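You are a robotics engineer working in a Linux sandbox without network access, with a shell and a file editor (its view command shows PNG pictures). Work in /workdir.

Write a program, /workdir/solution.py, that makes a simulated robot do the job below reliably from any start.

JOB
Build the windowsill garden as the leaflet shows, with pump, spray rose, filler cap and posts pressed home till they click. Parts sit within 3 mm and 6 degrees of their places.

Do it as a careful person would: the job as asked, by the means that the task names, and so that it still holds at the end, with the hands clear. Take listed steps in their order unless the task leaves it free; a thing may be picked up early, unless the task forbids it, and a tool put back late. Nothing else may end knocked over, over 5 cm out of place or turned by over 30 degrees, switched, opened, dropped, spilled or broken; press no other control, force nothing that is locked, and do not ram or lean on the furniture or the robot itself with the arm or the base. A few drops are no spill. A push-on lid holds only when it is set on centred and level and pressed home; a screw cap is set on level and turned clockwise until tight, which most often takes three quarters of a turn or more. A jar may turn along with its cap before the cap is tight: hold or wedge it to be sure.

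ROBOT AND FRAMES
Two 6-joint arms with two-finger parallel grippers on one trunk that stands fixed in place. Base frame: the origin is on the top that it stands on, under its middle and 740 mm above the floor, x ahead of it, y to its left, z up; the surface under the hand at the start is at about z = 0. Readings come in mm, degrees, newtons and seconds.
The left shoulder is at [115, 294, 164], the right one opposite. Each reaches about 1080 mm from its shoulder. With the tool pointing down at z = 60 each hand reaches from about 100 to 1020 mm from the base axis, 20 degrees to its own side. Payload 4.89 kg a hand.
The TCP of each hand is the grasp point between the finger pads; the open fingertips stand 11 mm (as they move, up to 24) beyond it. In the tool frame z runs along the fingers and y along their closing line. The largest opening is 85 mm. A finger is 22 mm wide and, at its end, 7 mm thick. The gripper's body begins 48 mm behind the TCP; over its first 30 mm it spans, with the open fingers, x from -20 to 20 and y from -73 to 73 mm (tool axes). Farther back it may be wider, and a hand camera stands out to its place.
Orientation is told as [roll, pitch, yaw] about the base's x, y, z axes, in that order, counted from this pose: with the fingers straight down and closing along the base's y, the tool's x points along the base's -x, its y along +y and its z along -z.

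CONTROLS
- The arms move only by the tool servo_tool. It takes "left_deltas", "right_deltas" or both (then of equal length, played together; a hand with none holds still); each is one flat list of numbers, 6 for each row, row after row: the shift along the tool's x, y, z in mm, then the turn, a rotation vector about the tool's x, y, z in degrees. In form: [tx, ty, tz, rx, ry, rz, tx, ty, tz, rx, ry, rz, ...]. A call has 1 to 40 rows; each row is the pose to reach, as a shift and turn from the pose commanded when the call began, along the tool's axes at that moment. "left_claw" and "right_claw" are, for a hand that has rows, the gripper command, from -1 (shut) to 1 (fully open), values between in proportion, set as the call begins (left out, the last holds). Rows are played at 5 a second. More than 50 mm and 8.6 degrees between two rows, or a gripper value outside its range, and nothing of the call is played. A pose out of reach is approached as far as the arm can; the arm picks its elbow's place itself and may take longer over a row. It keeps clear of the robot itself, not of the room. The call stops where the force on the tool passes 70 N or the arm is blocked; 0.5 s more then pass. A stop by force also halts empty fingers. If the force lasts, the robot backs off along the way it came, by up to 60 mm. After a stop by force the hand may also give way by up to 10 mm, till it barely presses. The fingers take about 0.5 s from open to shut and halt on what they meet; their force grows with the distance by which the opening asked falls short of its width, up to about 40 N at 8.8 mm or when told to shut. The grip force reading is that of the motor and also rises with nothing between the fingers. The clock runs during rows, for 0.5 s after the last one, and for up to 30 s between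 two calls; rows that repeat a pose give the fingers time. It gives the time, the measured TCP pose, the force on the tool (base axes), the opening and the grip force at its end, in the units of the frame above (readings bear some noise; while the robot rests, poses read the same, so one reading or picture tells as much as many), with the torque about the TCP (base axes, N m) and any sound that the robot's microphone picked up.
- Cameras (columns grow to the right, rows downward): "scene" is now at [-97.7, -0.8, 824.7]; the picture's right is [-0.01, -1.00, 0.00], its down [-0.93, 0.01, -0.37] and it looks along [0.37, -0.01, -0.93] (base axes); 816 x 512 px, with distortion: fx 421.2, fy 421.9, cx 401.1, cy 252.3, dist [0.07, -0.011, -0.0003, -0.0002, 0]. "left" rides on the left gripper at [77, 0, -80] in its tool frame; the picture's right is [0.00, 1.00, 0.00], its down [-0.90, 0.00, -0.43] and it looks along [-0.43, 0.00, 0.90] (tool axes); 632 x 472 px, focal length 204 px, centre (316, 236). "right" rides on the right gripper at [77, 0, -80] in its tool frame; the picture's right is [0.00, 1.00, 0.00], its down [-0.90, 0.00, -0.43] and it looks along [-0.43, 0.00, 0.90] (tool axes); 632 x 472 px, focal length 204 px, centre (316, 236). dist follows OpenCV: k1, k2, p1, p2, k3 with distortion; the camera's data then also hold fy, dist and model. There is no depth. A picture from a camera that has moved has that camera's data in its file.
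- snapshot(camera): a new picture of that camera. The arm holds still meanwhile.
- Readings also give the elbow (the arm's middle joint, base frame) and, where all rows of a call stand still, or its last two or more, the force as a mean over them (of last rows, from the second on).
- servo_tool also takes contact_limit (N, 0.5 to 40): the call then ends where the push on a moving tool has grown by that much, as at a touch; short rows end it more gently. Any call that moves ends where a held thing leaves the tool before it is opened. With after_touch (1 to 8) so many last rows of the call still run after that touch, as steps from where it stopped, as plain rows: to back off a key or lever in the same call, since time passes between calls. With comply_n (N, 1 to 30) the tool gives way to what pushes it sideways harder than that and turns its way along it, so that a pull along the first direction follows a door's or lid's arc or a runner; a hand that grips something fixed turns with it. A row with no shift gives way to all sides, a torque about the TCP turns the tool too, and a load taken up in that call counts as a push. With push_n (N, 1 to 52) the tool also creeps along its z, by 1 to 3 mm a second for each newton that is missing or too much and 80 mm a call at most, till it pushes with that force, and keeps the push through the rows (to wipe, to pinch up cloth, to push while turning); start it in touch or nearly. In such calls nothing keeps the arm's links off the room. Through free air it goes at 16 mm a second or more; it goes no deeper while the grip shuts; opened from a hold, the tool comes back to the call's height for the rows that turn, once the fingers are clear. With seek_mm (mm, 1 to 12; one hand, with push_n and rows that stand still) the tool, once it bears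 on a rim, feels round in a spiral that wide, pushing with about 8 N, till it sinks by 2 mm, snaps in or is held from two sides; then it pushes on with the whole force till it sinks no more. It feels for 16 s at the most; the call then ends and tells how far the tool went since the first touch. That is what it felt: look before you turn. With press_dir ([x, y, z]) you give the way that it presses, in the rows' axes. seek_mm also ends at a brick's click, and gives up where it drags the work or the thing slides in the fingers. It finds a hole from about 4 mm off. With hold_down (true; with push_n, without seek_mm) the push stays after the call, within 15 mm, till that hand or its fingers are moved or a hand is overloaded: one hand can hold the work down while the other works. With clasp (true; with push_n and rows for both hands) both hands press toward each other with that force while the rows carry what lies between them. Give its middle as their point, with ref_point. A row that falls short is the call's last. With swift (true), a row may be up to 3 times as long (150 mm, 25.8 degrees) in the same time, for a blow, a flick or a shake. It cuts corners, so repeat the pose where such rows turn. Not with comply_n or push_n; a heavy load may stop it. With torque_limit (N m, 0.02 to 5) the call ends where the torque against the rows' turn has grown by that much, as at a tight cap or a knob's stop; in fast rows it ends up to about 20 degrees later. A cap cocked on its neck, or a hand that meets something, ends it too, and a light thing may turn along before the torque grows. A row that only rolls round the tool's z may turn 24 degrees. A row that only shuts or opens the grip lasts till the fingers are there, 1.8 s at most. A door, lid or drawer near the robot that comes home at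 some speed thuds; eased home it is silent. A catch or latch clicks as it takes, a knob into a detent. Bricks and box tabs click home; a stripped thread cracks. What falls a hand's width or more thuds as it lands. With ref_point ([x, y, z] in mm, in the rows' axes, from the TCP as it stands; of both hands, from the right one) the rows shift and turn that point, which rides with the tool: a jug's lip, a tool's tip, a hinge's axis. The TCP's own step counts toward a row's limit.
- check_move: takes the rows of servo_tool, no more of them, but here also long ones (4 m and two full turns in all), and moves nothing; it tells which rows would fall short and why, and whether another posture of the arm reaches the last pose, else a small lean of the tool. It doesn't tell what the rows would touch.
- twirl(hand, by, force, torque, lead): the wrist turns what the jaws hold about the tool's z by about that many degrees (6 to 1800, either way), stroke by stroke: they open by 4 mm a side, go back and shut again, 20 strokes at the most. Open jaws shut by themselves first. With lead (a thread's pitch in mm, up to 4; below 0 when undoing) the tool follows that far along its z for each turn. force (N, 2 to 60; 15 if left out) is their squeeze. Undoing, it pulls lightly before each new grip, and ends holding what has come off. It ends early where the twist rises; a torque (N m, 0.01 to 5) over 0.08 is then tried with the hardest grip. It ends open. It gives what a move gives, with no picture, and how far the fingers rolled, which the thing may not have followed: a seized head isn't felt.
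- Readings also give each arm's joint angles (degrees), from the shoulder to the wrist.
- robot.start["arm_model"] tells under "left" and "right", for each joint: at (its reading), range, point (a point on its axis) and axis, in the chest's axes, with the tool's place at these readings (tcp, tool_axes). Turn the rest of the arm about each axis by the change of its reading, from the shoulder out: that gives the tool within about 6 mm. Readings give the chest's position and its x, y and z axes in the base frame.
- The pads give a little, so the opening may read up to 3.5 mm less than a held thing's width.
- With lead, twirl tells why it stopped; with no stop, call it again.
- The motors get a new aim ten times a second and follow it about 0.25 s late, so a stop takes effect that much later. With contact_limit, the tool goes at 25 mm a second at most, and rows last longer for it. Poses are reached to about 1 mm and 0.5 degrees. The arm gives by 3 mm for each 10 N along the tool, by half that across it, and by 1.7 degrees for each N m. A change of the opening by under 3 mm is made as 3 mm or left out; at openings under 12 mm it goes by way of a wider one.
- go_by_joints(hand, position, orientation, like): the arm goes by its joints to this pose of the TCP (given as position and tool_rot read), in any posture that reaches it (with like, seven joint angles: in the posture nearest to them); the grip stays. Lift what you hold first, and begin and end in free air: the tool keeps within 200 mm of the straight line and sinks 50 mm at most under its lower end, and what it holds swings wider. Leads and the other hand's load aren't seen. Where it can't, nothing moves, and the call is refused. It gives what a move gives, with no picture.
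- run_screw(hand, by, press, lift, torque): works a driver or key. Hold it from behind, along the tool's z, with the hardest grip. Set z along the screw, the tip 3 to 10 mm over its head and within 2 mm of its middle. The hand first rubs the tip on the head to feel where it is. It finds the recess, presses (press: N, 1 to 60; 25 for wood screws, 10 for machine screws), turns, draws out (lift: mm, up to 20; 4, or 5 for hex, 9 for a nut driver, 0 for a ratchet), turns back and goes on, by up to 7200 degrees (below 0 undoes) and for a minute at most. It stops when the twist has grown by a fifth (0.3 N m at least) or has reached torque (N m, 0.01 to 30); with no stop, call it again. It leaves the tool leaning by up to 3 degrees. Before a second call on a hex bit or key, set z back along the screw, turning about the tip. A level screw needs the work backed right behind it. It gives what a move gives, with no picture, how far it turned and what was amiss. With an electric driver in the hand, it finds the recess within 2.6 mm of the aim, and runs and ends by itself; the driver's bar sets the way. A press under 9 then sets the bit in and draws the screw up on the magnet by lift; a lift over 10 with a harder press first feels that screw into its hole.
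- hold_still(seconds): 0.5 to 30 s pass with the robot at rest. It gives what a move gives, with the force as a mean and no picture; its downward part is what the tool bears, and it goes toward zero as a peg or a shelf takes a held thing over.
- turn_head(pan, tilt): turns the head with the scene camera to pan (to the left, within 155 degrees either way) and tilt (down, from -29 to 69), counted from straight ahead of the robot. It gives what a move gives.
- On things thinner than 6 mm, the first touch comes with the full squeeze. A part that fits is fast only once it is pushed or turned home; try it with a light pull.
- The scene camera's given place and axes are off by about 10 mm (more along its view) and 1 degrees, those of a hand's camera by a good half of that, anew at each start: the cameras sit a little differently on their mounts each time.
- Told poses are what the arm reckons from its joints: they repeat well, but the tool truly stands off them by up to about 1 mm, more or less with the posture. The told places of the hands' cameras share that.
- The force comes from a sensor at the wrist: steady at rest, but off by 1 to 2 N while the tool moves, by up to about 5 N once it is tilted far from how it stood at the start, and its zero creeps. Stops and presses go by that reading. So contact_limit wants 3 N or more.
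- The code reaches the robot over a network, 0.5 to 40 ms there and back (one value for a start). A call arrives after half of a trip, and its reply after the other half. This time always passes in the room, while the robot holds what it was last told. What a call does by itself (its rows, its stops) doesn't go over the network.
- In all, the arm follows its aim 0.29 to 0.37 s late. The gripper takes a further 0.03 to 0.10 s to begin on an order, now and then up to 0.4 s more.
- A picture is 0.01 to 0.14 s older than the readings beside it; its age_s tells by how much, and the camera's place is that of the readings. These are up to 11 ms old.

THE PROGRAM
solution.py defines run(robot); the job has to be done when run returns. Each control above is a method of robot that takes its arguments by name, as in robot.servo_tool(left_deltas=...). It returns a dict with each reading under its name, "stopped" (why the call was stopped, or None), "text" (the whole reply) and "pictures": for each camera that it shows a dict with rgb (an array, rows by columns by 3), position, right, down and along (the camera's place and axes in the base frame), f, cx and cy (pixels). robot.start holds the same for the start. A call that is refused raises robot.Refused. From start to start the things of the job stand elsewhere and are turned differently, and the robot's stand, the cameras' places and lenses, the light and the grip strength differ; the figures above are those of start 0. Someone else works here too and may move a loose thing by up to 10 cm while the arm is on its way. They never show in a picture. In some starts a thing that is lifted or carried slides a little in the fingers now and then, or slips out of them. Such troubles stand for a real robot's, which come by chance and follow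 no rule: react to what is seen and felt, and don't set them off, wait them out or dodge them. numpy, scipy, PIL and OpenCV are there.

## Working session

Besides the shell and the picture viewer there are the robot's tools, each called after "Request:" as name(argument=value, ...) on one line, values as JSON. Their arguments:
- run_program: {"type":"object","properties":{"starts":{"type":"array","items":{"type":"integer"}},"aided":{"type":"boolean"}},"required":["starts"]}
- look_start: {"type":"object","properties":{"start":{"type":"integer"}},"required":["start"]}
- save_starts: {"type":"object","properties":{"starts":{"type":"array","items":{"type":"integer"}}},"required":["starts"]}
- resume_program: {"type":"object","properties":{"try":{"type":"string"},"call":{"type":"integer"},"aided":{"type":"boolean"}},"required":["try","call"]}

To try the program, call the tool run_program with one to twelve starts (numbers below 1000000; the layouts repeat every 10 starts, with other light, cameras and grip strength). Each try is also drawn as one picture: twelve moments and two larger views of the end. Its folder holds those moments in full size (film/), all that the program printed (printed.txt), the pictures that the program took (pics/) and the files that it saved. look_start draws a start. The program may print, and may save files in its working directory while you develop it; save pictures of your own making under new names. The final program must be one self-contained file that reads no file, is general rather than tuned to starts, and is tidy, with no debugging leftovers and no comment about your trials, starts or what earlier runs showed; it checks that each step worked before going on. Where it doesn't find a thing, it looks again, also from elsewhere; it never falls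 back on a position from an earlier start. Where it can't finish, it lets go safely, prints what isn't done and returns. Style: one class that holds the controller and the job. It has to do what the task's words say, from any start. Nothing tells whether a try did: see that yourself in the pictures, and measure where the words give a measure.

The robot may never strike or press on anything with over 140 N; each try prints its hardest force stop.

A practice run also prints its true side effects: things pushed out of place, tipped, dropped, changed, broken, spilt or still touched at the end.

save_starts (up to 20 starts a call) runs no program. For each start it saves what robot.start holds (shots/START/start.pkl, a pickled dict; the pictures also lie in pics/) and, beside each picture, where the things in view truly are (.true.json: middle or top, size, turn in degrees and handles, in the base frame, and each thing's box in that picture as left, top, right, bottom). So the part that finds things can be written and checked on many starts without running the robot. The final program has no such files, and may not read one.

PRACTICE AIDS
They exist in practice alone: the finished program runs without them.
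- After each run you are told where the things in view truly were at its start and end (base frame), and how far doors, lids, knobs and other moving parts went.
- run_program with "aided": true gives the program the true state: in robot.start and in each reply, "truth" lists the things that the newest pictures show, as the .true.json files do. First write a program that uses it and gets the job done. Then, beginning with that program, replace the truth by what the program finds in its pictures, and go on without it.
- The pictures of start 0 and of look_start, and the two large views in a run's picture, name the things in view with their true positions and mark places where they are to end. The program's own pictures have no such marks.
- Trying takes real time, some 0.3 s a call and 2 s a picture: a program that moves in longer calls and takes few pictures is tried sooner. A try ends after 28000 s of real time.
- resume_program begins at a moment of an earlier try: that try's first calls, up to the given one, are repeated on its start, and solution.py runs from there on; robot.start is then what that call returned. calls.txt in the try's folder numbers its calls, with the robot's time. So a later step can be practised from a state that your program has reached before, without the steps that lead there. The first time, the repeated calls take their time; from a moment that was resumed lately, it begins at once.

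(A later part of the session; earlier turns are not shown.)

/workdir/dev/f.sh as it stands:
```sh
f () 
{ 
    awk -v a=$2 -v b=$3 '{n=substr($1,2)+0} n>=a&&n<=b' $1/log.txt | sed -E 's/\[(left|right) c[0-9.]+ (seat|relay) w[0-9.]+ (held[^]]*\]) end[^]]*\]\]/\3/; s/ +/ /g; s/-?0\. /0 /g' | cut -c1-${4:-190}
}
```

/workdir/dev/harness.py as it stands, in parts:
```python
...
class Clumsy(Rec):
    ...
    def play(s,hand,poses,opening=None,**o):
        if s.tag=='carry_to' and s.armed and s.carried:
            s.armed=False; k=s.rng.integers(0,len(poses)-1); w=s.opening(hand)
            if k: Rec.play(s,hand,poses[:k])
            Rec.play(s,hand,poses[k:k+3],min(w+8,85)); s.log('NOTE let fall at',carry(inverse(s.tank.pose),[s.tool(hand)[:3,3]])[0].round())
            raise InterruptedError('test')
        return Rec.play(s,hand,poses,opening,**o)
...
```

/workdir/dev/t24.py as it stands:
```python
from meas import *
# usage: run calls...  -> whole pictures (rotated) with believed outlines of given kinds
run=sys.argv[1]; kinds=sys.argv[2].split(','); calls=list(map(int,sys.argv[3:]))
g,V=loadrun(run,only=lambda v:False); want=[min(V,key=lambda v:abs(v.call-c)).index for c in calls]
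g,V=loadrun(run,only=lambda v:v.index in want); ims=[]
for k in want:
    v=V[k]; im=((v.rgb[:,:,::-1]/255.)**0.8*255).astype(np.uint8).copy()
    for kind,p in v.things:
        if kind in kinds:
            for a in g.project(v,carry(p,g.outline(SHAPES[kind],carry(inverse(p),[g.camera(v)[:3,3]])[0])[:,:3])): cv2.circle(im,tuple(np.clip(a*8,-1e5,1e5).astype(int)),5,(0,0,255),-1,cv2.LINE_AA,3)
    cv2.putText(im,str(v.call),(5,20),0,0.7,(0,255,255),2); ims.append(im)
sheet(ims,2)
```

```bash
cd /workdir; python3 dev/brief.py 021_start42 021_start43 021_start45 021_start47 | sed -E 's/ carry_to=RAISED lose\(\w+\) recover//g; s/ hunt\(\w+\) seek//g; s/\. +/ /g; s/\.0,/,/g; s/\.0\]/]/g; s/\.\]/]/g; s/\[ +/[/g; s/let fall at/FALL/g' | cut -c1-620
```

```text
== 021_start42
survey find_workplace=T find_large(holder)=<......... <found bar [-7 -181 16] tilt0 true[-7, -181, 8]t0> find_large(bar)=<...... hunt(rose)
[88 t259] 0 pump: take(L 21.7r) !thud <FALL [-329 -382 152]>.. <found pump [308 467 15] tilt90 true[305, 462, 16]t90> take(L 33.9r)=RAISED lose(pump) recover...~ <found pump [304 447 21] tilt137 true[301, 444, 17]t135> take(L 61.4r)=RAISED lose(pump) recover.. <found pump [339 478 14] tilt0 true[339, 478, 20]t0> take(L 4.7s) 6.61 6.44 6.42 6.67 6.50 6.00 5.98 5.87 5.95 4.10 6.10 6.16 6.01 5.63 5.84 5.77 insert=False -0.1 put_back.. seek_garden take(L 5.3s) <slid [0.2  0.3 -3.2] 0.2> <slid [0 0.1 -4 ] 0.2> 1.74 press28(30) 2.26 SNAP press52(36) | 0,-1 z6
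[357 t762] 1 rose: take(L 3.1s) !thud <FALL [-203 -25 123]>...~ <found rose [473 335 9] tilt180 true[473, 335, 13]t180> take(L 7.3r) -0.5 take(L 8.0r) 0.26 take(L 8.5r) -0.3 <FAILED>
[456 t939] 2 deck: take(L 2.6s) <slid [-0.1  0.3 -2.7] 0.2> 0.59 ver.9 | 0,0 z61
[495 t1002] 3 cap: take(L 3.9s) !thud <FALL [-60 66 130]>... <found cap [473 81 9] tilt0> lose(cap) take(L 5.2s)=False.. <found cap [473 82 9] tilt0> lose(cap) take(L 6.6s)=False.. <found cap [473 81 9] tilt0> take(R 7.1s) 0.11 SNAP press28(18)
[599 t1197] 4 dipstick: take(L 6.1s) <FALL [0 -44 176]>.. <found dipstick [260 105 136] tilt0 true[259, 105, 108]t0> take(L 5.1s) 0.71 ver.88 | 0,-44 z18
[659 t1294] 5 basket: take(L 5.0s) 0.03 ver.79 | -98,-32 z39
[691 t1339] 6 basket: take(R 5.3s) -0.7 ver.75 | -99,32 z39
[724 t1389] 7 basket: take(R 7.9s) !thud <FALL [-104 -208 165]>.. <found basket [277 383 22] tilt75 true[275, 376, 21]t77> take(R 8.8s) 0.33 ver.77 | 98,-33 z39
[785 t1506] 8 basket: take(L 20.9r) !thud <FALL [-170 -191 140]>...~ <found basket [347 308 22] tilt75 true[341, 313, 21]t77> take(L 20.1r) 2.53 take(L 4.7s) 1.95 ver.79 | 98,32 z39
[869 t1670] 9 pod: take(L 4.4s) <FALL [-193 -19 175]>.. <found pod [530 312 15] tilt86 true[529, 314, 15]t87> take(L 4.5s) -0.4 ver.91 | -99,-32 z42
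[928 t1765] 10 pod: take(L 4.5s) !thud <FALL [-307 -216 173]>.. <found pod [312 417 15] tilt86 true[310, 415, 16]t87> take(L 4.6s) 1.17 ver.92 | -99,33 z42
[987 t1861] 11 pod: take(L 22.8r) -1.9 take(L 4.3s) 0.22 ver.92 | 98,-32 z42
[1043 t1955] 12 pod: take(R 24.2r) -2.2 take(L 5.1s) 1.15 ver.89 | 98,32 z42
[1101 t2052] 13 dome: take(L 3.3s) <FALL [-98 -32 170]>.. <found dome [320 153 94] tilt0 true[319, 153, 95]t0> 0.68 press0(6) lid=T take(L 3.2s) 6.93 -1.4 ver.79 | -100,-32 z73
[1175 t2160] 14 dome: take(R 5.3s) <FALL [-98 33 168]>.... <found dome [502 -173 22] tilt0 true[502, -173, 22]t180> -3.6 press0(1) lid=F take(L 7.7s) -0.0 ver.8 | -98,34 z73
[1250 t2296] 15 dome: lose(dome) take(R 7.6s)=False....~........... take(L 38.3r) !thud <FALL [-366 -284 136]>............. <found dome [442 424 28] tilt90 true[443, 424, 28]t90>. take(L 20.2r) 0.39 put_back lose(dome) take(L 3.2s)=False...~............ take(L 23.1r)..... <found dome [424 340 28] tilt90 true[423, 340, 28]t90>......... take(L 41.6r) -0.5............... take(L 21.4r) 0.13............... -0.5 press0(6) lid=T take(R 3.7s) 0.81 ver.65 | 97,-33 z73
[1751 t3865] 16 dome:....~..~....... <found dome [-122 -148 22] tilt0 true[-121, -148, 22]t0> -0.5 press0(6) lid=T lose(dome) take(R 7.3s)=False....~......???......~ <found dome [-121 -147 22] tilt0 true[-121, -147, 22]t0> -0.4 press0(6) lid=T lose(dome) take(R 8.6s)=False....~ <found dome [-121 -147 22] tilt0 true[-121, -147, 22]t0> -0.6 press0(6) lid=T take(R 9.9s) -0.8 ver.58 | 98,33 z73
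[1935 t4395] 17 post: take(R 2.3s) !thud <FALL [-181 140 280]>......... find_large(post) seek take(R 2.3s) 0.09 SNAP press28(15)
[2024 t4602] 18 post:..... <found post [778 276 7] tilt90> find_large(post)=< seek <FAILED>
== 021_start43
survey find_workplace=T find_large(holder)=<......... <found bar [119 -170 16] tilt0 true[119, -171, 8]t0> find_large(bar)=<..... hunt(rose)
[84 t223] 0 pump: take(R 19.4r) <FALL [-11 -255 137]>.. <found pump [499 76 15] tilt90 true[494, 74, 16]t90> take(R 19.9r) -2.4 take(R 2.9s) 0.46 SNAP press28(28) | 1,0 z6
[170 t419] 1 rose: lose(rose) take(R 12.5r)=False.. <found rose [782 18 15] tilt0> take(R 3.5s) !thud <FALL [-176 -105 140]>.. <found rose [649 -55 13] tilt74> take(R 7.1r) -0.4 <FAILED>
[240 t540] 2 deck: take(R 2.4s) 2.21 ver.89 | 0,-0 z61
[279 t610] 3 cap: take(R 4.2s) !thud <FALL [-161 -7 134]>.. <found cap [766 -114 9] tilt0> take(R 4.2s) 0.65 SNAP press28(18)
[339 t705] 4 dipstick: take(R 5.4s) <FALL [-0 -44 211]>.. <found dipstick [477 -85 84] tilt85 true[498, -101, 82]t85> take(L 21.8r) -1.4 take(L 4.8s) -0.5 ver.84 | 1,-44 z18
[424 t857] 5 basket: take(L 4.6s) -0.1 ver.58 | -96,-34 z39
[456 t904] 6 basket: take(L 4.9s) !thud <FALL [-107 26 151]>....~ <found basket [771 -87 22] tilt75 true[768, -94, 21]t77> take(R 5.8s) 0.23 ver.83 | -98,32 z39
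[519 t1042] 7 basket: take(L 18.6r) !thud <FALL [-245 -123 144]>...~ <found basket [825 35 18] tilt178 true[825, 35, 23]t180> take(L 18.9r) -0.0 take(L 4.6s) 0.70 ver.58 | 98,-35 z39
[605 t1219] 8 basket: <FAILED>
[605 t1219] 9 pod: take(L 3.8s) 0.22 ver.83 | -97,-34 z42
[637 t1286] 10 pod: take(R 5.2s) <FALL [-98 32 171]>.. <found pod [765 -227 15] tilt86 true[767, -228, 15]t87> take(R 13.6r) 0.12 take(R 4.5s) 0.62 ver.91 | -98,33 z42
[721 t1428] 11 pod: take(R 16.2r) !thud <FALL [-47 -240 154]>... <found pod [733 121 15] tilt86 true[735, 122, 15]t87> take(L 19.4r) 1.49 take(L 4.1s) 0.49 ver.89 | 100,-35 z42
[808 t1587] 12 pod: <FAILED>
== 021_start45
survey find_workplace=T find_large(holder)=<......... <found bar [-56 -134 16] tilt0 true[-55, -133, 8]t0> find_large(bar)=<....... hunt(rose)
[88 t213] 0 pump: take(L 31.3r) <FALL [-459 -443 115]>.. <found pump [473 693 15] tilt90 true[470, 698, 16]t90> take(L 20.8r) 1.08 take(R 3.7s) 6.07 3.85 5.94 1.52 SNAP press28(18) | -0,0 z6
[192 t448] 1 rose: take(L 3.4s) <FALL [0 2 118]>...~ <found rose [481 114 16] tilt180> <FAILED>
[220 t500] 2 deck: lose(deck) take(L 2.5s)=False. <found deck [502 -170 9] tilt0 true[502, -170, 16]t0> find_large(deck)=< seek take(R 3.7s) 0.25 ver.89 | -1,0 z61
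[283 t612] 3 cap: take(R 4.1s) !thud <FALL [-130 27 136]>.. <found cap [552 185 9] tilt180> take(R 7.4r) 0.06 take(L 38.9r) 0.10 take(L 19.7r) 0.86 take(L 3.8s) 8.41 8.26 8.50 8.35 8.47 8.22 8.53 8.22 8.26 8.38 8.41 8.09 8.10 8.30 8.15 8.33 insert=False -2.3 put_back.. seek_garden take(L 4.6s) 11.2 11.5 11.6 11.3 11.7 11.3 11.1 11.1 11.4 11.4 11.4 11.2 11.1 11.1 11.3 11.1 insert=False 0.68 put_back.. seek_garden take(R 5.3s) 11.2 11.0 11.0 10.8 11.4 11.1 11.1 11.1 10.9 10.9 10.8 11.2 11.0 11.2 10.7 10.8 insert=False 0.08 put_back.. seek_garden take(R 6.3s) 10.7 10.9 10.7 11.1 10.9 10.9 10.9 10.6 11.0 10.7 10.9 10
[1074 t1726] 4 dipstick: take(R 7.3s) !thud <FALL [254 75 206]>.. <found dipstick [195 -199 62] tilt0 true[195, -198, 35]t0> take(R 6.9s) 0.06 ver.88 | -0,-44 z18
[1135 t1840] 5 basket: take(R 5.0s) <FALL [-97 -33 151]>.. <found basket [443 148 69] tilt0 true[443, 148, 62]t0> take(R 6.9s) 0.45 ver.75 | -99,-33 z39
[1195 t1946] 6 basket: <FAILED>
== 021_start47
survey find_workplace=T find_large(holder)=<......... <found bar [122 30 16] tilt0 true[122, 29, 8]t0> find_large(bar)=<...... hunt(rose)
[85 t223] 0 pump: take(L 28.3r) !thud <FALL [-202 -253 119]>.. <found pump [717 119 15] tilt90 true[723, 119, 16]t90> take(L 27.8r) -0.5 take(L 19.4r).. <found pump [722 115 14] tilt0 true[721, 115, 20]t0> take(L 3.0s) 0.95 SNAP press28(19) | -0,-1 z6
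[198 t499] 1 rose: take(L 2.8s) <FALL [1 -1 118]>.. <found rose [670 -96 18] tilt74 true[672, -97, 18]t75> <FAILED>
[225 t540] 2 deck: take(R 3.1s) -0.0 ver.85 | 0,-0 z61
[265 t614] 3 cap: take(L 4.2s) <FALL [-1 45 135]>..... <found cap [556 -140 84] tilt0 true[556, -140, 84]t0> take(L 4.8s) 0.78 SNAP press28(15) | -1,44 z74
[336 t742] 4 dipstick: take(R 6.7s) !thud <FALL [384 68 189]>...~ <found dipstick [208 -180 11] tilt85 true[182, -184, 9]t85> take(L 31.6r) 0.45 take(L 19.5r)=RAISED lose(dipstick) recover... <found dipstick [949 109 11] tilt85 true[933, 88, 9]t85> take(L 6.8r) take(L 9.5r) 0.12 take(L 34.5r) -0.5 take(L 19.0r) -1.9 take(L 4.6s) -0.4 ver.85 | -1,-44 z18
[540 t1162] 5 basket:.. <found basket [785 107 22] tilt75 true[778, 107, 21]t77> take(L 4.6s) !thud <FALL [-92 -158 157]>.. <found basket [585 240 15] tilt180 true[585, 240, 23]t180> take(L 4.8s) -0.5 ver.66 | -98,-34 z39
[608 t1307] 6 basket: take(R 17.7r) 0.03 take(R 4.7s) 0.05 ver.83 | -99,32 z39
[665 t1410] 7 basket: take(L 19.1r) <FALL [-201 -200 135]>.. <found basket [900 42 22] tilt75 true[894, 47, 21]t77> take(L 27.8r) 0.26 take(L 18.2r) 0.55 take(L 4.6s) 0.20 ver.69 | 97,-33 z39
[773 t1626] 8 basket: take(L 6.9r) !thud <FALL [-220 -199 126]> <FAILED>
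[791 t1658] 9 pod: take(L 4.2s) 0.15 ver.88 | -98,-33 z42
[823 t1724] 10 pod: take(R 5.0s) <FALL [-98 34 171]>.. <found pod [743 -98 15] tilt86 true[745, -95, 15]t87> take(R 13.7r) 0.82 take(R 4.3s) 0.56 ver.92 | -99,32 z42
[908 t1876] 11 pod: take(R 18.4r) <FALL [-276 -224 149]>.. <found pod [942 60 15] tilt86 true[945, 60, 15]t87> take(L 19.2r) 43.6 lose(pod) take(L 4.1s)=False...~.~ <found pod [857 133 15] tilt86 true[858, 135, 15]t87> take(L 26.9r)=RAISED lose(pod) recover.. <found pod [854 132 15] tilt86 true[856, 134, 15]t87> take(L 26.5r) 42.3 lose(pod) take(R 19.7r)=False...~.~ <found pod [759 117 59] tilt88 true[757, 116, 58]t87> take(L 20.6r) 44.3 lose(pod) take(L 4.8s)=False....~.~.~.~........ take(L 35.3r) -0.8... <found pod [911 139 15] tilt86 true[908, 139, 15]t87> <FAILED>
```

```bash
cd /workdir/dev; export OMP_NUM_THREADS=1; . f.sh; cd ../runs; f 021_start42 1950 2048 150 | grep -E "look_at|found"; cd ../dev; python3 t24.py 021_start42 post,holder 1960 1963 2036 2040
```

```text
[1956 t4428] look_at [544.8 71.2 112.3] 300 -> v434
[1959 t4433] look_at [544.8 71.2 112.3] 300 -> v435
[1963 t4446] look_at [ 12.1 374.5 6.8] 350 -> v436
[1966 t4454] look_at [301.7 828.2 6.8] 350 -> v437
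[1970 t4471] look_at [-386.4 284.3 6.8] 350 -> v438
[1974 t4485] look_at [214.6 742.8 6.8] 350 -> v439
[1978 t4500] look_at [-136.4 -161.5 20 ] 350 -> v440
[1981 t4508] look_at [ 206.3 -273.5 20 ] 350 -> v441
[1985 t4523] look_at [579.2 465.4 20 ] 350 -> v442
[1990 t4544] look_at [ -21.1 -388.8 20 ] 350 -> v443
[2027 t4606] look_at [544.8 71.2 112.3] 300 -> v450
[2030 t4611] look_at [544.8 71.2 112.3] 300 -> v451
[2033 t4618] look_at [ 79.8 502. 6.8] 350 -> v452
[2038 t4635] look_at [ 76.3 651.8 6.8] 350 -> v453
[2043 t4655] look_at [-313.6 144.5 20 ] 350 -> v454
[2046 t4663] look_at [-379.3 290.9 6.8] 350 -> v455
[2046 t4663] NOTE found post [778. 276. 7.] tilt90
```

View /workdir/dev/m1.png

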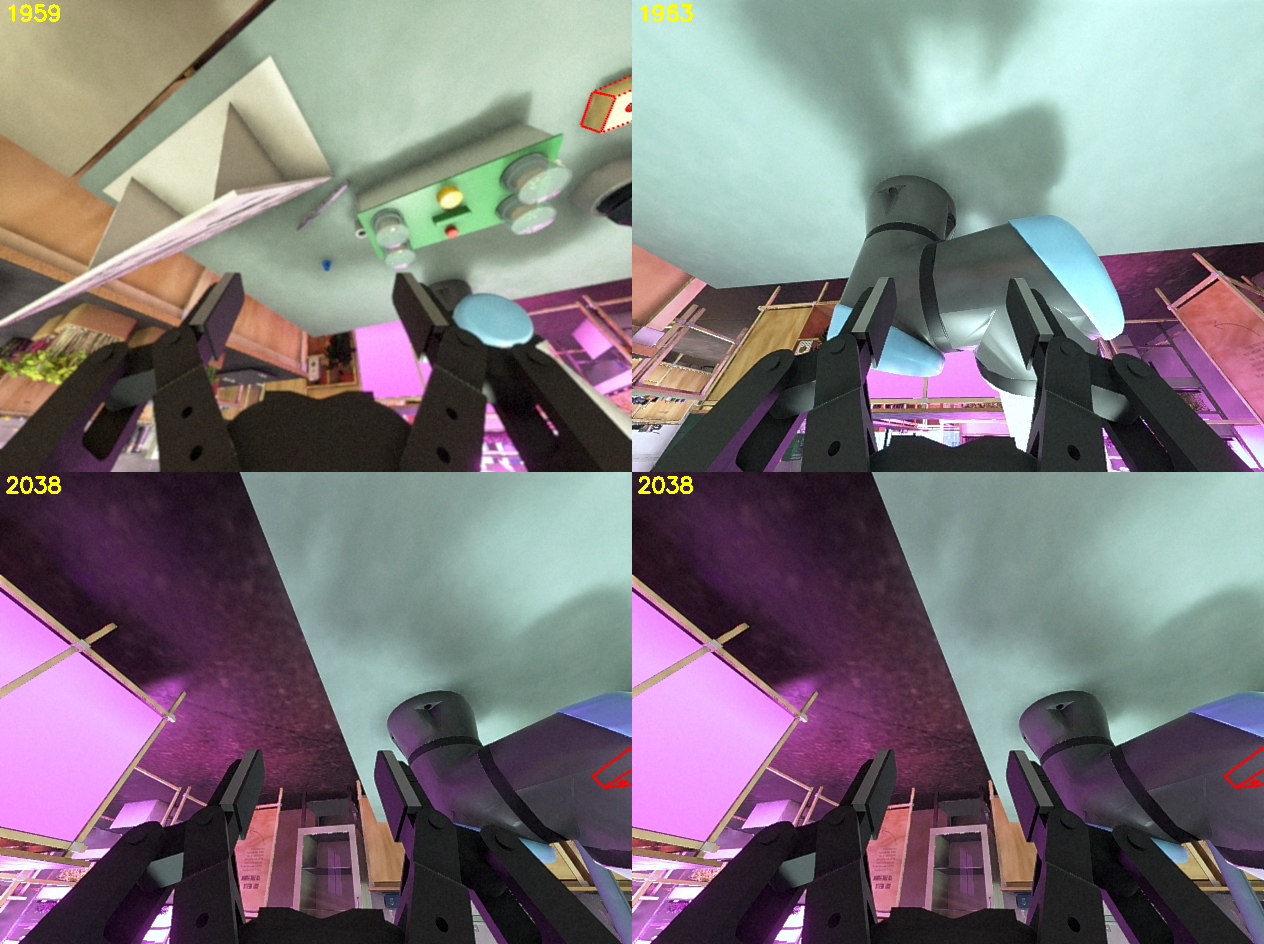

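```bash
cd /workdir; ls src; wc -l src/*; cat dev/build.sh
```

```text
00_head.py
05_math.py
07_shapes.py
08_parts.py
10_class.py
20_arm.py
30_motion.py
40_vision.py
45_detect.py
50_world.py
55_survey.py
60_grasp.py
70_handle.py
    44 src/00_head.py
    99 src/05_math.py
    61 src/07_shapes.py
   111 src/08_parts.py
    18 src/10_class.py
   161 src/20_arm.py
   107 src/30_motion.py
   266 src/40_vision.py
   178 src/45_detect.py
    84 src/50_world.py
   212 src/55_survey.py
   127 src/60_grasp.py
   353 src/70_handle.py
  1821 total
#!/bin/bash
cd /workdir; cat src/[0-9]*.py > dev/garden.py; python3 -m py_compile dev/garden.py; wc -l dev/garden.py
```

```bash
cd /workdir; cat src/00_head.py src/05_math.py src/07_shapes.py src/08_parts.py src/10_class.py
```

```text
"""Builds the windowsill garden with two arms, guided by the hand cameras and the wrist forces.

Lengths are in mm, angles in degrees, forces in N. A pose is a 4 x 4 matrix.
"""
from itertools import product
from types import SimpleNamespace

import cv2
import numpy as np
from scipy.optimize import least_squares
from scipy.spatial.transform import Rotation

HANDS = ('left', 'right')
UP = np.array([0.0, 0.0, 1.0])

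# The right arm; the left one is its mirror image.
SHOULDER = np.array([60.0, -420.0, 163.9])
UPPER_ARM, FOREARM, WRIST_SIDE, WRIST_LINK, HAND_LENGTH = 425.0, 392.0, 134.0, 100.0, 242.1
JOINT_LOW = np.array([-166.0, -91.0, 9.0, -62.0, 14.0, -171.0])
JOINT_HIGH = np.array([166.0, 108.0, 158.0, 269.0, 166.0, 171.0])
JOINT_WEIGHT = np.array([1.0, 1.0, 0.7, 0.4, 0.4, 0.25])
PARKED = np.array([-25.0, -25.0, 80.0, 55.0, 90.0, -25.0])
PARKINGS = [PARKED + [turned, 0, 0, 0, 0, 0] for turned in (0, -50, 50)]
DOWNWARD = np.diag([-1.0, 1.0, -1.0, 1.0])
FULL_OPENING = 85.0
CAMERA = np.array([77.0, 0.0, -80.0])  # in the tool frame
SIGHT = np.array([-0.309, 0.0, 0.951])  # a line of sight that passes well clear of the fingers
TRAVEL_MARGIN = 12.0
OUT_OF_REACH = 'out of reach'
TABLE = np.array([625.0, 476.0])  # half its length and depth
PART_HEIGHT = 66.0  # travel stays above loose parts, wherever they are
SURE, PRESENT = 0.6, 0.42  # the scores from which a new sighting is believed, and a thing counts as still there

CLOSE = 370.0  # the range within which a picture tells the small parts apart
HOVER = 95.0  # how far above a grasp the hand comes to look
PLAY, RELEASE = 14.0, 8.0  # how much wider than a part the fingers open to take it and to let it go
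RELAY = 5.0  # the cost of setting a part down for a new grip
SPOT_TURNS = 12
BEYOND = 5.0  # how far past its expected end the hand feels for a contact
GIVE = np.array([0.15, 0.15, 0.3])  # of the arm along the tool's axes, in mm per N
# Where a part is tried, along the tool's x and y; the camera is least sure of x.
PROBES = sorted(((x + 0.55 * (row % 2), 0.9 * row) for x in np.arange(-3, 4) * 1.1 for row in range(-2, 3)),
                key=lambda probe: np.hypot(probe[0], 1.5 * probe[1]))[:16]


def shift(x=0.0, y=0.0, z=0.0):
    pose = np.eye(4)
    pose[:3, 3] = x, y, z
    return pose


def turn(axis, degrees):
    """The turn about 'x', 'y' or 'z'; an array of angles gives a stack of poses."""
    angle = np.radians(degrees)
    i, j = {'x': (1, 2), 'y': (2, 0), 'z': (0, 1)}[axis]
    pose = np.broadcast_to(np.eye(4), np.shape(angle) + (4, 4)).copy()
    pose[..., i, i] = pose[..., j, j] = np.cos(angle)
    pose[..., j, i] = np.sin(angle)
    pose[..., i, j] = -np.sin(angle)
    return pose


def twist(six):
    """The pose given by a shift and a rotation vector."""
    pose = shift(*six[:3])
    pose[:3, :3] = Rotation.from_rotvec(six[3:], degrees=True).as_matrix()
    return pose


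def untwist(pose):
    return np.r_[pose[:3, 3], Rotation.from_matrix(pose[:3, :3]).as_rotvec(degrees=True)]


def flat_poses(x, y, yaw, z=0.0):
    """Upright poses; arrays give a stack of them."""
    x, y, yaw, z = np.broadcast_arrays(x, y, yaw, z)
    poses = turn('z', yaw)
    poses[..., 0, 3], poses[..., 1, 3], poses[..., 2, 3] = x, y, z
    return poses


def inverse(pose):
    return np.linalg.inv(pose)


def carry(pose, points):
    """Points moved by a pose, or by each of a stack of poses."""
    return np.asarray(points, float) @ np.swapaxes(pose[..., :3, :3], -1, -2) + pose[..., None, :3, 3]


def heading(pose):
    return np.degrees(np.arctan2(pose[1, 0], pose[0, 0]))


def tilt_of(pose):
    return np.degrees(np.arccos(np.clip(pose[2, 2], -1, 1)))


def wrap(degrees):
    return (degrees + 180.0) % 360.0 - 180.0


def norm(vectors):
    return np.linalg.norm(vectors, axis=-1)


def balls(start, end, radius, count):
    """A row of balls (x, y, z, radius)."""
    return np.c_[np.linspace(start, end, count), np.full(count, radius)]


def block(x, y, half_x, half_y, bottom, top, radius=0.0):
    """An upright box, grown sideways by radius: x, y, yaw, half sizes, radius, bottom, top."""
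    return [x, y, 0.0, half_x, half_y, radius, bottom, top]


def drum(radius, bottom, top, x=0.0, y=0.0):
    return block(x, y, 0.0, 0.0, bottom, top, radius)


def distance_to_blocks(points, blocks):
    """The distance of each point to each block; below zero inside."""
    x, y, yaw, half_x, half_y, radius, bottom, top = np.asarray(blocks, np.float32).T
    px, py, pz = (np.asarray(points[..., k, None], np.float32) for k in range(3))
    cos, sin = np.cos(np.radians(yaw)), np.sin(np.radians(yaw))
    u = np.abs((px - x) * cos + (py - y) * sin) - half_x
    v = np.abs((py - y) * cos - (px - x) * sin) - half_y
    side = np.sqrt(np.maximum(u, 0) ** 2 + np.maximum(v, 0) ** 2) + np.minimum(np.maximum(u, v), 0) - radius
    height = np.maximum(bottom - pz, pz - top)
    return np.sqrt(np.maximum(side, 0) ** 2 + np.maximum(height, 0) ** 2) + np.minimum(np.maximum(side, height), 0)


def gap_between(centres_a, radii_a, centres_b, radii_b):
    """The least gap between two sets of balls, for each entry of a stack."""
    squared = ((centres_a ** 2).sum(-1)[..., None] + (centres_b ** 2).sum(-1)[..., None, :]
               - 2 * centres_a @ np.swapaxes(centres_b, -1, -2))
    return (np.sqrt(np.maximum(squared, 0)) - radii_a[:, None] - radii_b).min(axis=(-1, -2))


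def fingertip(opening):
    """How far the fingertips stand beyond the TCP."""
    return np.sqrt(57.5 ** 2 - (opening / 2 - 5.5) ** 2) - 33.0



def circle(radius, z, x=0.0, y=0.0, start=0.0, end=360.0):
    """Points along an arc, each with its direction."""
    count = int(np.clip(radius * (end - start) / 150, (end - start) / 20, 48))
    angle = np.radians(start + (np.arange(count) + 0.5) / count * (end - start))
    cos, sin = np.cos(angle), np.sin(angle)
    return np.c_[x + radius * cos, y + radius * sin, z + 0 * cos, -sin, cos, 0 * cos]


def line(start, end):
    """Points along a straight edge, each with its direction."""
    start, span = np.array(start, float), np.subtract(end, start)
    count = int(np.clip(norm(span) / 3, 3, 30))
    along = (np.arange(count)[:, None] + 0.5) / count
    return np.c_[start + along * span, np.tile(span / norm(span), (count, 1))]


def rectangle(half_x, half_y, z, corner=1.0, x=0.0, y=0.0):
    """The straight parts of a level rectangle."""
    a, b = half_x - corner, half_y - corner
    edges = [line([x - a, y + side * half_y, z], [x + a, y + side * half_y, z]) for side in (-1, 1)]
    edges += [line([x + side * half_x, y - b, z], [x + side * half_x, y + b, z]) for side in (-1, 1)]
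    return np.concatenate(edges)


def cuboid(half_x, half_y, bottom, top, corner=1.0):
    uprights = [line([a * half_x, b * half_y, bottom + corner], [a * half_x, b * half_y, top - corner])
                for a in (-1, 1) for b in (-1, 1)]
    return np.concatenate([rectangle(half_x, half_y, z, corner) for z in (bottom, top)] + uprights)


def shape(edges, blocks=(), cones=(), **more):
    """A thing as it stands upright on the origin.

    edges are its sharp edges, blocks fill it, cones are its round sides (radius and z, below and above).
    pieces span the convex parts that have its colour, marks are the edges by which it is searched for, ends those
    that place a long thing lengthwise, and rests are the turns that lay it down in the ways it can rest.
    A hollow thing hides none of its edges.
    """
    blocks = list(blocks)
    for low_radius, bottom, high_radius, top in cones:
        slices = int(abs(high_radius - low_radius) / 1.5) + 1
        radii, levels = np.linspace(low_radius, high_radius, slices + 1), np.linspace(bottom, top, slices + 1)
        blocks += [drum(min(radii[k:k + 2]), levels[k], levels[k + 1]) for k in range(slices)]
    edges = np.concatenate(edges)
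    form = SimpleNamespace(edges=edges, blocks=np.array(blocks, float), cones=cones, hollow=False, colour=None,
                           pieces=[edges], marks=edges, ends=(), rests=[], count=1, round=bool(cones))
    vars(form).update(more)
    form.pieces = [piece[:, :3] for piece in form.pieces]
    form.paint = np.concatenate(form.pieces)
    form.middle = form.paint.mean(0)
    hull = np.r_[edges[:, :3], form.paint]
    form.stances = [np.eye(4)] + [shift(*-carry(rest, [form.middle])[0, :2], -carry(rest, hull)[:, 2].min()) @ rest
                                  for rest in form.rests]
    sides = [line(turn('z', angle)[:3, :3] @ [cone[0], 0, cone[1]], turn('z', angle)[:3, :3] @ [cone[2], 0, cone[3]])[:, :3]
             for cone in cones for angle in (0, 120, 240)]
    hull, form.skin = np.concatenate([hull] + sides), hull[:1]
    while len(form.skin) < 48:
        form.skin = np.r_[form.skin, hull[None, norm(hull[:, None] - form.skin).min(1).argmax()]]
    return form


def tank_shape():
    """The label is on the side toward -y."""
    edges = [rectangle(140, 70, 68, 14), rectangle(137.4, 67.4, 68, 12)]
    blocks = [block(0, 0, 140, 70, 0, 5)]
    for side in (-1, 1):
        edges += [circle(12.5, 50, side * 153, 0, -40 - side * 90, 220 - side * 90), circle(7, 50, side * 153)]
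        blocks += [block(0, side * 68.5, 136, 1.5, 0, 68), block(side * 138.5, 0, 1.5, 66, 0, 68),
                   drum(12.5, 15, 50, side * 153)]
    marks = np.r_[rectangle(138.7, 68.7, 68, 14)[1::4], circle(8, 50, 153)[::5], circle(8, 50, -153)[::5]]
    label = np.array([(x, -70.5, z) for x in range(-100, 101, 25) for z in (25, 47)])
    return shape(edges, blocks, marks=marks, colour='green', pieces=[label])


def deck_shape():
    """The dipstick's hole is toward -y, the filler neck toward y."""
    holes = [circle(21, 12, x, y) for x, y in POD_PLACES]
    edges = [rectangle(140, 70, 12), circle(6.5, 12, 0, -44), circle(9.5, 22, 0, 44), rectangle(26.5, 6, 32)]
    blocks = [block(0, 0, 140, 70, 0, 12), block(0, 0, 26.5, 6, 12, 32), drum(11, 12, 22, 0, 44)]
    return shape(edges + holes, blocks, marks=np.r_[edges[0][2::5], np.concatenate(holes)[::4]], colour='green',
                 pieces=[np.r_[edges[0], rectangle(140, 70, 6)]])


def bar_shape():
    stripe, holes = rectangle(140, 6.8, 16), np.r_[circle(4.2, 16, -153), circle(4.2, 16, 153)]
    top = np.r_[rectangle(166, 19, 16), stripe]
    return shape([cuboid(166, 19, 0, 16), stripe, holes], [block(0, 0, 166, 19, 0, 16)], colour='green', pieces=[stripe],
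                 marks=top[::2], ends=np.r_[top[top[:, 3] == 0], holes])


def leaflet_shape():
    """The sheet's foot lies along x; it leans back toward y."""
    corners = np.array([[-211, 0, 0], [211, 0, 0], [211, 150.7, 266], [-211, 150.7, 266]], float)
    edges = np.concatenate([line(corners[k - 1], corners[k]) for k in range(4)])
    blocks = [block(0, (z * 0.566 + 193) / 2, 211, (193 - z * 0.566) / 2, z, z + 19) for z in np.arange(14) * 19]
    return shape([edges], blocks, marks=edges[1::3], hollow=True)


def table_shape():
    """The table with what adjoins it: a bench with plants at one end, and a leaning board behind it."""
    blocks = [block(-925, 0, 300, 1500, 0, 165), block(-1000, 0, 250, 1500, 165, 330),
              block(-250, 640, 20, 25, 0, 240), block(250, 640, 20, 25, 0, 240), block(0, 1100, 600, 400, 0, 200)]
    blocks += [block(0, 690 - (z - 140) * 0.3, 292, 18, z, z + 42) for z in range(160, 400, 42)]
    return shape([rectangle(*TABLE, 0, 20)], blocks, hollow=True)


def turned_shape(cones, lines=(), lean=0.0, painted=0, **more):
    """A round thing. lean is how its axis slopes when it lies; its colour begins with the cone painted."""
    rims = [[circle(cone[0], cone[1]), circle(cone[2], cone[3])] for cone in cones]
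    edges = [rims[0][0]] * (len(cones) > 1) + rims[-1] + [circle(*rim) for rim in lines]
    return shape(edges, cones=cones, pieces=[np.concatenate(pair) for pair in rims[painted:]],
                 rests=[turn('y', 90 - lean), turn('y', 180)], **more)


POST_FOOT = 26.0
POD_PLACES = [(x, y) for x in (-98, 98) for y in (-33, 33)]
SHAPES = {
    'table': table_shape(), 'tank': tank_shape(), 'deck': deck_shape(), 'leaflet': leaflet_shape(), 'bar': bar_shape(),
    'holder': shape([cuboid(75, 25, 0, 32)] + [circle(6.1, 32, x) for x in (-50, 0, 50)], [block(0, 0, 75, 25, 0, 32)],
                    marks=cuboid(75, 25, 0, 32)[::4]),
    'post': shape([circle(6.9, POST_FOOT), circle(6.9, 148), circle(2.5, 163)],
                  cones=[(5.5, 0, 5.5, POST_FOOT), (6.9, POST_FOOT, 6.9, 148), (3.7, 148, 3.7, 161)],
                  marks=np.concatenate([line([-75, y, 7], [75, y, 7])[::2] for y in (-7, 7)]),
                  rests=[turn('y', 90)], count=2),
    'pump': shape([cuboid(21.4, 15.4, 0.5, 27.5, 2), circle(4.3, 39.6)], [block(0, 0, 21.4, 15.4, 0.5, 27.5)],
                  [(4.4, 28, 4.4, 39.6)], colour='black', pieces=[cuboid(21.4, 15.4, 0.5, 27.5, 0)],
                  rests=[turn('x', 90), turn('y', 90), turn('y', 145)], round=False),
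    'rose': turned_shape([(9.3, 0, 9.3, 16.5), (14, 16.5, 14, 22.7)], lean=16, colour='blue',
                         blocks=[drum(11, 22, 25)]),
    'cap': turned_shape([(15.4, 0, 15.4, 17.5)], colour='yellow'),
    'dipstick': turned_shape([(5.9, 0, 5.9, 56), (10.5, 56, 10.5, 68)], lean=4.7, painted=1, colour='red'),
    'basket': turned_shape([(15, 0, 18.5, 33.7), (24.25, 33.7, 24.25, 45.5)], [(19.9, 45.5)], 15, colour='black', count=4),
    'pod': turned_shape([(13.3, 0, 16.7, 52.4)], lean=3.7, colour='brown', count=4, blocks=[drum(10, 52, 64)]),
    'dome': turned_shape([(27.6, 0, 27.6, 43)], count=4)}
DECK_FITTINGS = shape([circle(6.5, 12, 0, -44), circle(9.5, 22, 0, 44)], SHAPES['deck'].blocks)
POST_TOPS = shape([circle(radius, z, x) for x in (-153, 153) for radius, z in ((6.6, 0), (3.9, 12))],
                  [drum(radius, bottom, top, x) for x in (-153, 153) for radius, bottom, top in ((6.9, -99, 0), (3.4, 0, 14))])
SMALL_PARTS = ('rose', 'dipstick', 'cap', 'pod', 'basket', 'pump', 'dome')
RIVALS = {'pump': 'basket', 'basket': 'pump', 'cap': 'pod'}  # parts of much the same colour

# How each part is taken, the best way first: its width there, the middle of the grip (x, z), how far the fingertips reach
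# past that, and the part's axis along which the fingers close (None for a round part).
GRIPS = {'pump': [(32, 0, 17, 7, 1), (44, 0, 17, 7, 0)], 'rose': [(28, 0, 19.5, 9, None)],
         'deck': [(12, 0, 24, 9, 1)], 'cap': [(31, 0, 11, 6, None)], 'dipstick': [(21, 0, 62, 3.5, None)],
         'basket': [(48.5, 0, 40, 3.5, None)], 'pod': [(33, 0, 50, 4, None)], 'dome': [(55, 0, 32, 10, None)],
         'post': [(13.8, 0, 128, 14, None)], 'bar': [(38, x, 9, 6, 1) for x in (0, -35, 35)]}
SEAT_TILT = {'dome': 16, 'post': 65, 'dipstick': 65, 'deck': 35}
SQUEEZE = {'pod': 3.0, 'dome': 3.5, 'basket': 4.0}  # how far under its width a frail part is gripped
# How far each part goes into its seat, and how much of that may be left when it first bears.
ENTRY = {'pump': (6, 2.3), 'rose': (12, 8), 'deck': (7, 2.3), 'cap': (9, 5), 'dipstick': (55, 50), 'basket': (34, 25),
         'pod': (43, 35), 'dome': (12, 4), 'post': (POST_FOOT, 20), 'bar': (16, 3)}
LONG_PARTS = ('deck', 'bar')  # they hide their seats, and swing in the fingers when one end bears
CLICKING = ('pump', 'rose', 'cap', 'post')
LOOSE_FITS = ('basket', 'dome')  # their seats don't centre them
SYMMETRY = {'pump': 180, 'bar': 180, 'deck': 360}

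# Ranges of red over green and of blue over both, as logarithms of ratios to the table's.
COLOURS = {'blue': [(-3, 0.1), (0.3, 3)], 'green': [(-3, -0.2), (-1, 0.0)], 'red': [(0.6, 3), (-3, 0)],
           'yellow': [(-0.2, 0.75), (-3, -0.3)], 'brown': [(-0.1, 0.85), (-1.3, -0.33)],
           'black': [(-0.25, 0.6), (-0.3, 0.4)]}
MAST = np.array([drum(45, 0, 70), block(-27, -10, 97, 35, 60, 100)]
                + [drum(22, z, z + 40, -14 - (z - 80) * 0.2) for z in range(100, 900, 40)])

# The leaflet's steps: the part, what it is seated on, and its place in the tank's frame.
DECK_TOP = 73.0
STEPS = ([('pump', 'tank', (0, 0, 6)), ('rose', 'pump', (0, 0, 34)), ('deck', 'tank', (0, 0, DECK_TOP - 12)),
          ('cap', 'deck', (0, 44, DECK_TOP + 1)), ('dipstick', 'deck', (0, -44, DECK_TOP - 55))]
         + [(kind, host, (x, y, DECK_TOP + z)) for kind, host, z in
            (('basket', 'deck', -34), ('pod', 'basket', -31), ('dome', 'basket', 0)) for x, y in POD_PLACES]
         + [('post', 'tank', (x, 0, 50 - POST_FOOT)) for x in (-153, 153)] + [('bar', 'tank', (0, 0, 172))])

class GardenBuilder:
    def __init__(self, robot):
        self.robot = robot
        self.state = robot.start
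        self.aim = {hand: self.tool(hand) for hand in HANDS}
        self.unloaded = {hand: self.force(hand) for hand in HANDS}
        self.random = np.random.default_rng(0)
        self.mount = {hand: np.eye(4) for hand in HANDS}
        self.table_tone = {}
        self.things = []
        self.ghosts = []
        self.carried = None
        self.heard = ''
        self.views = []
        self.sought = []
        self.table = self.tank = None
```

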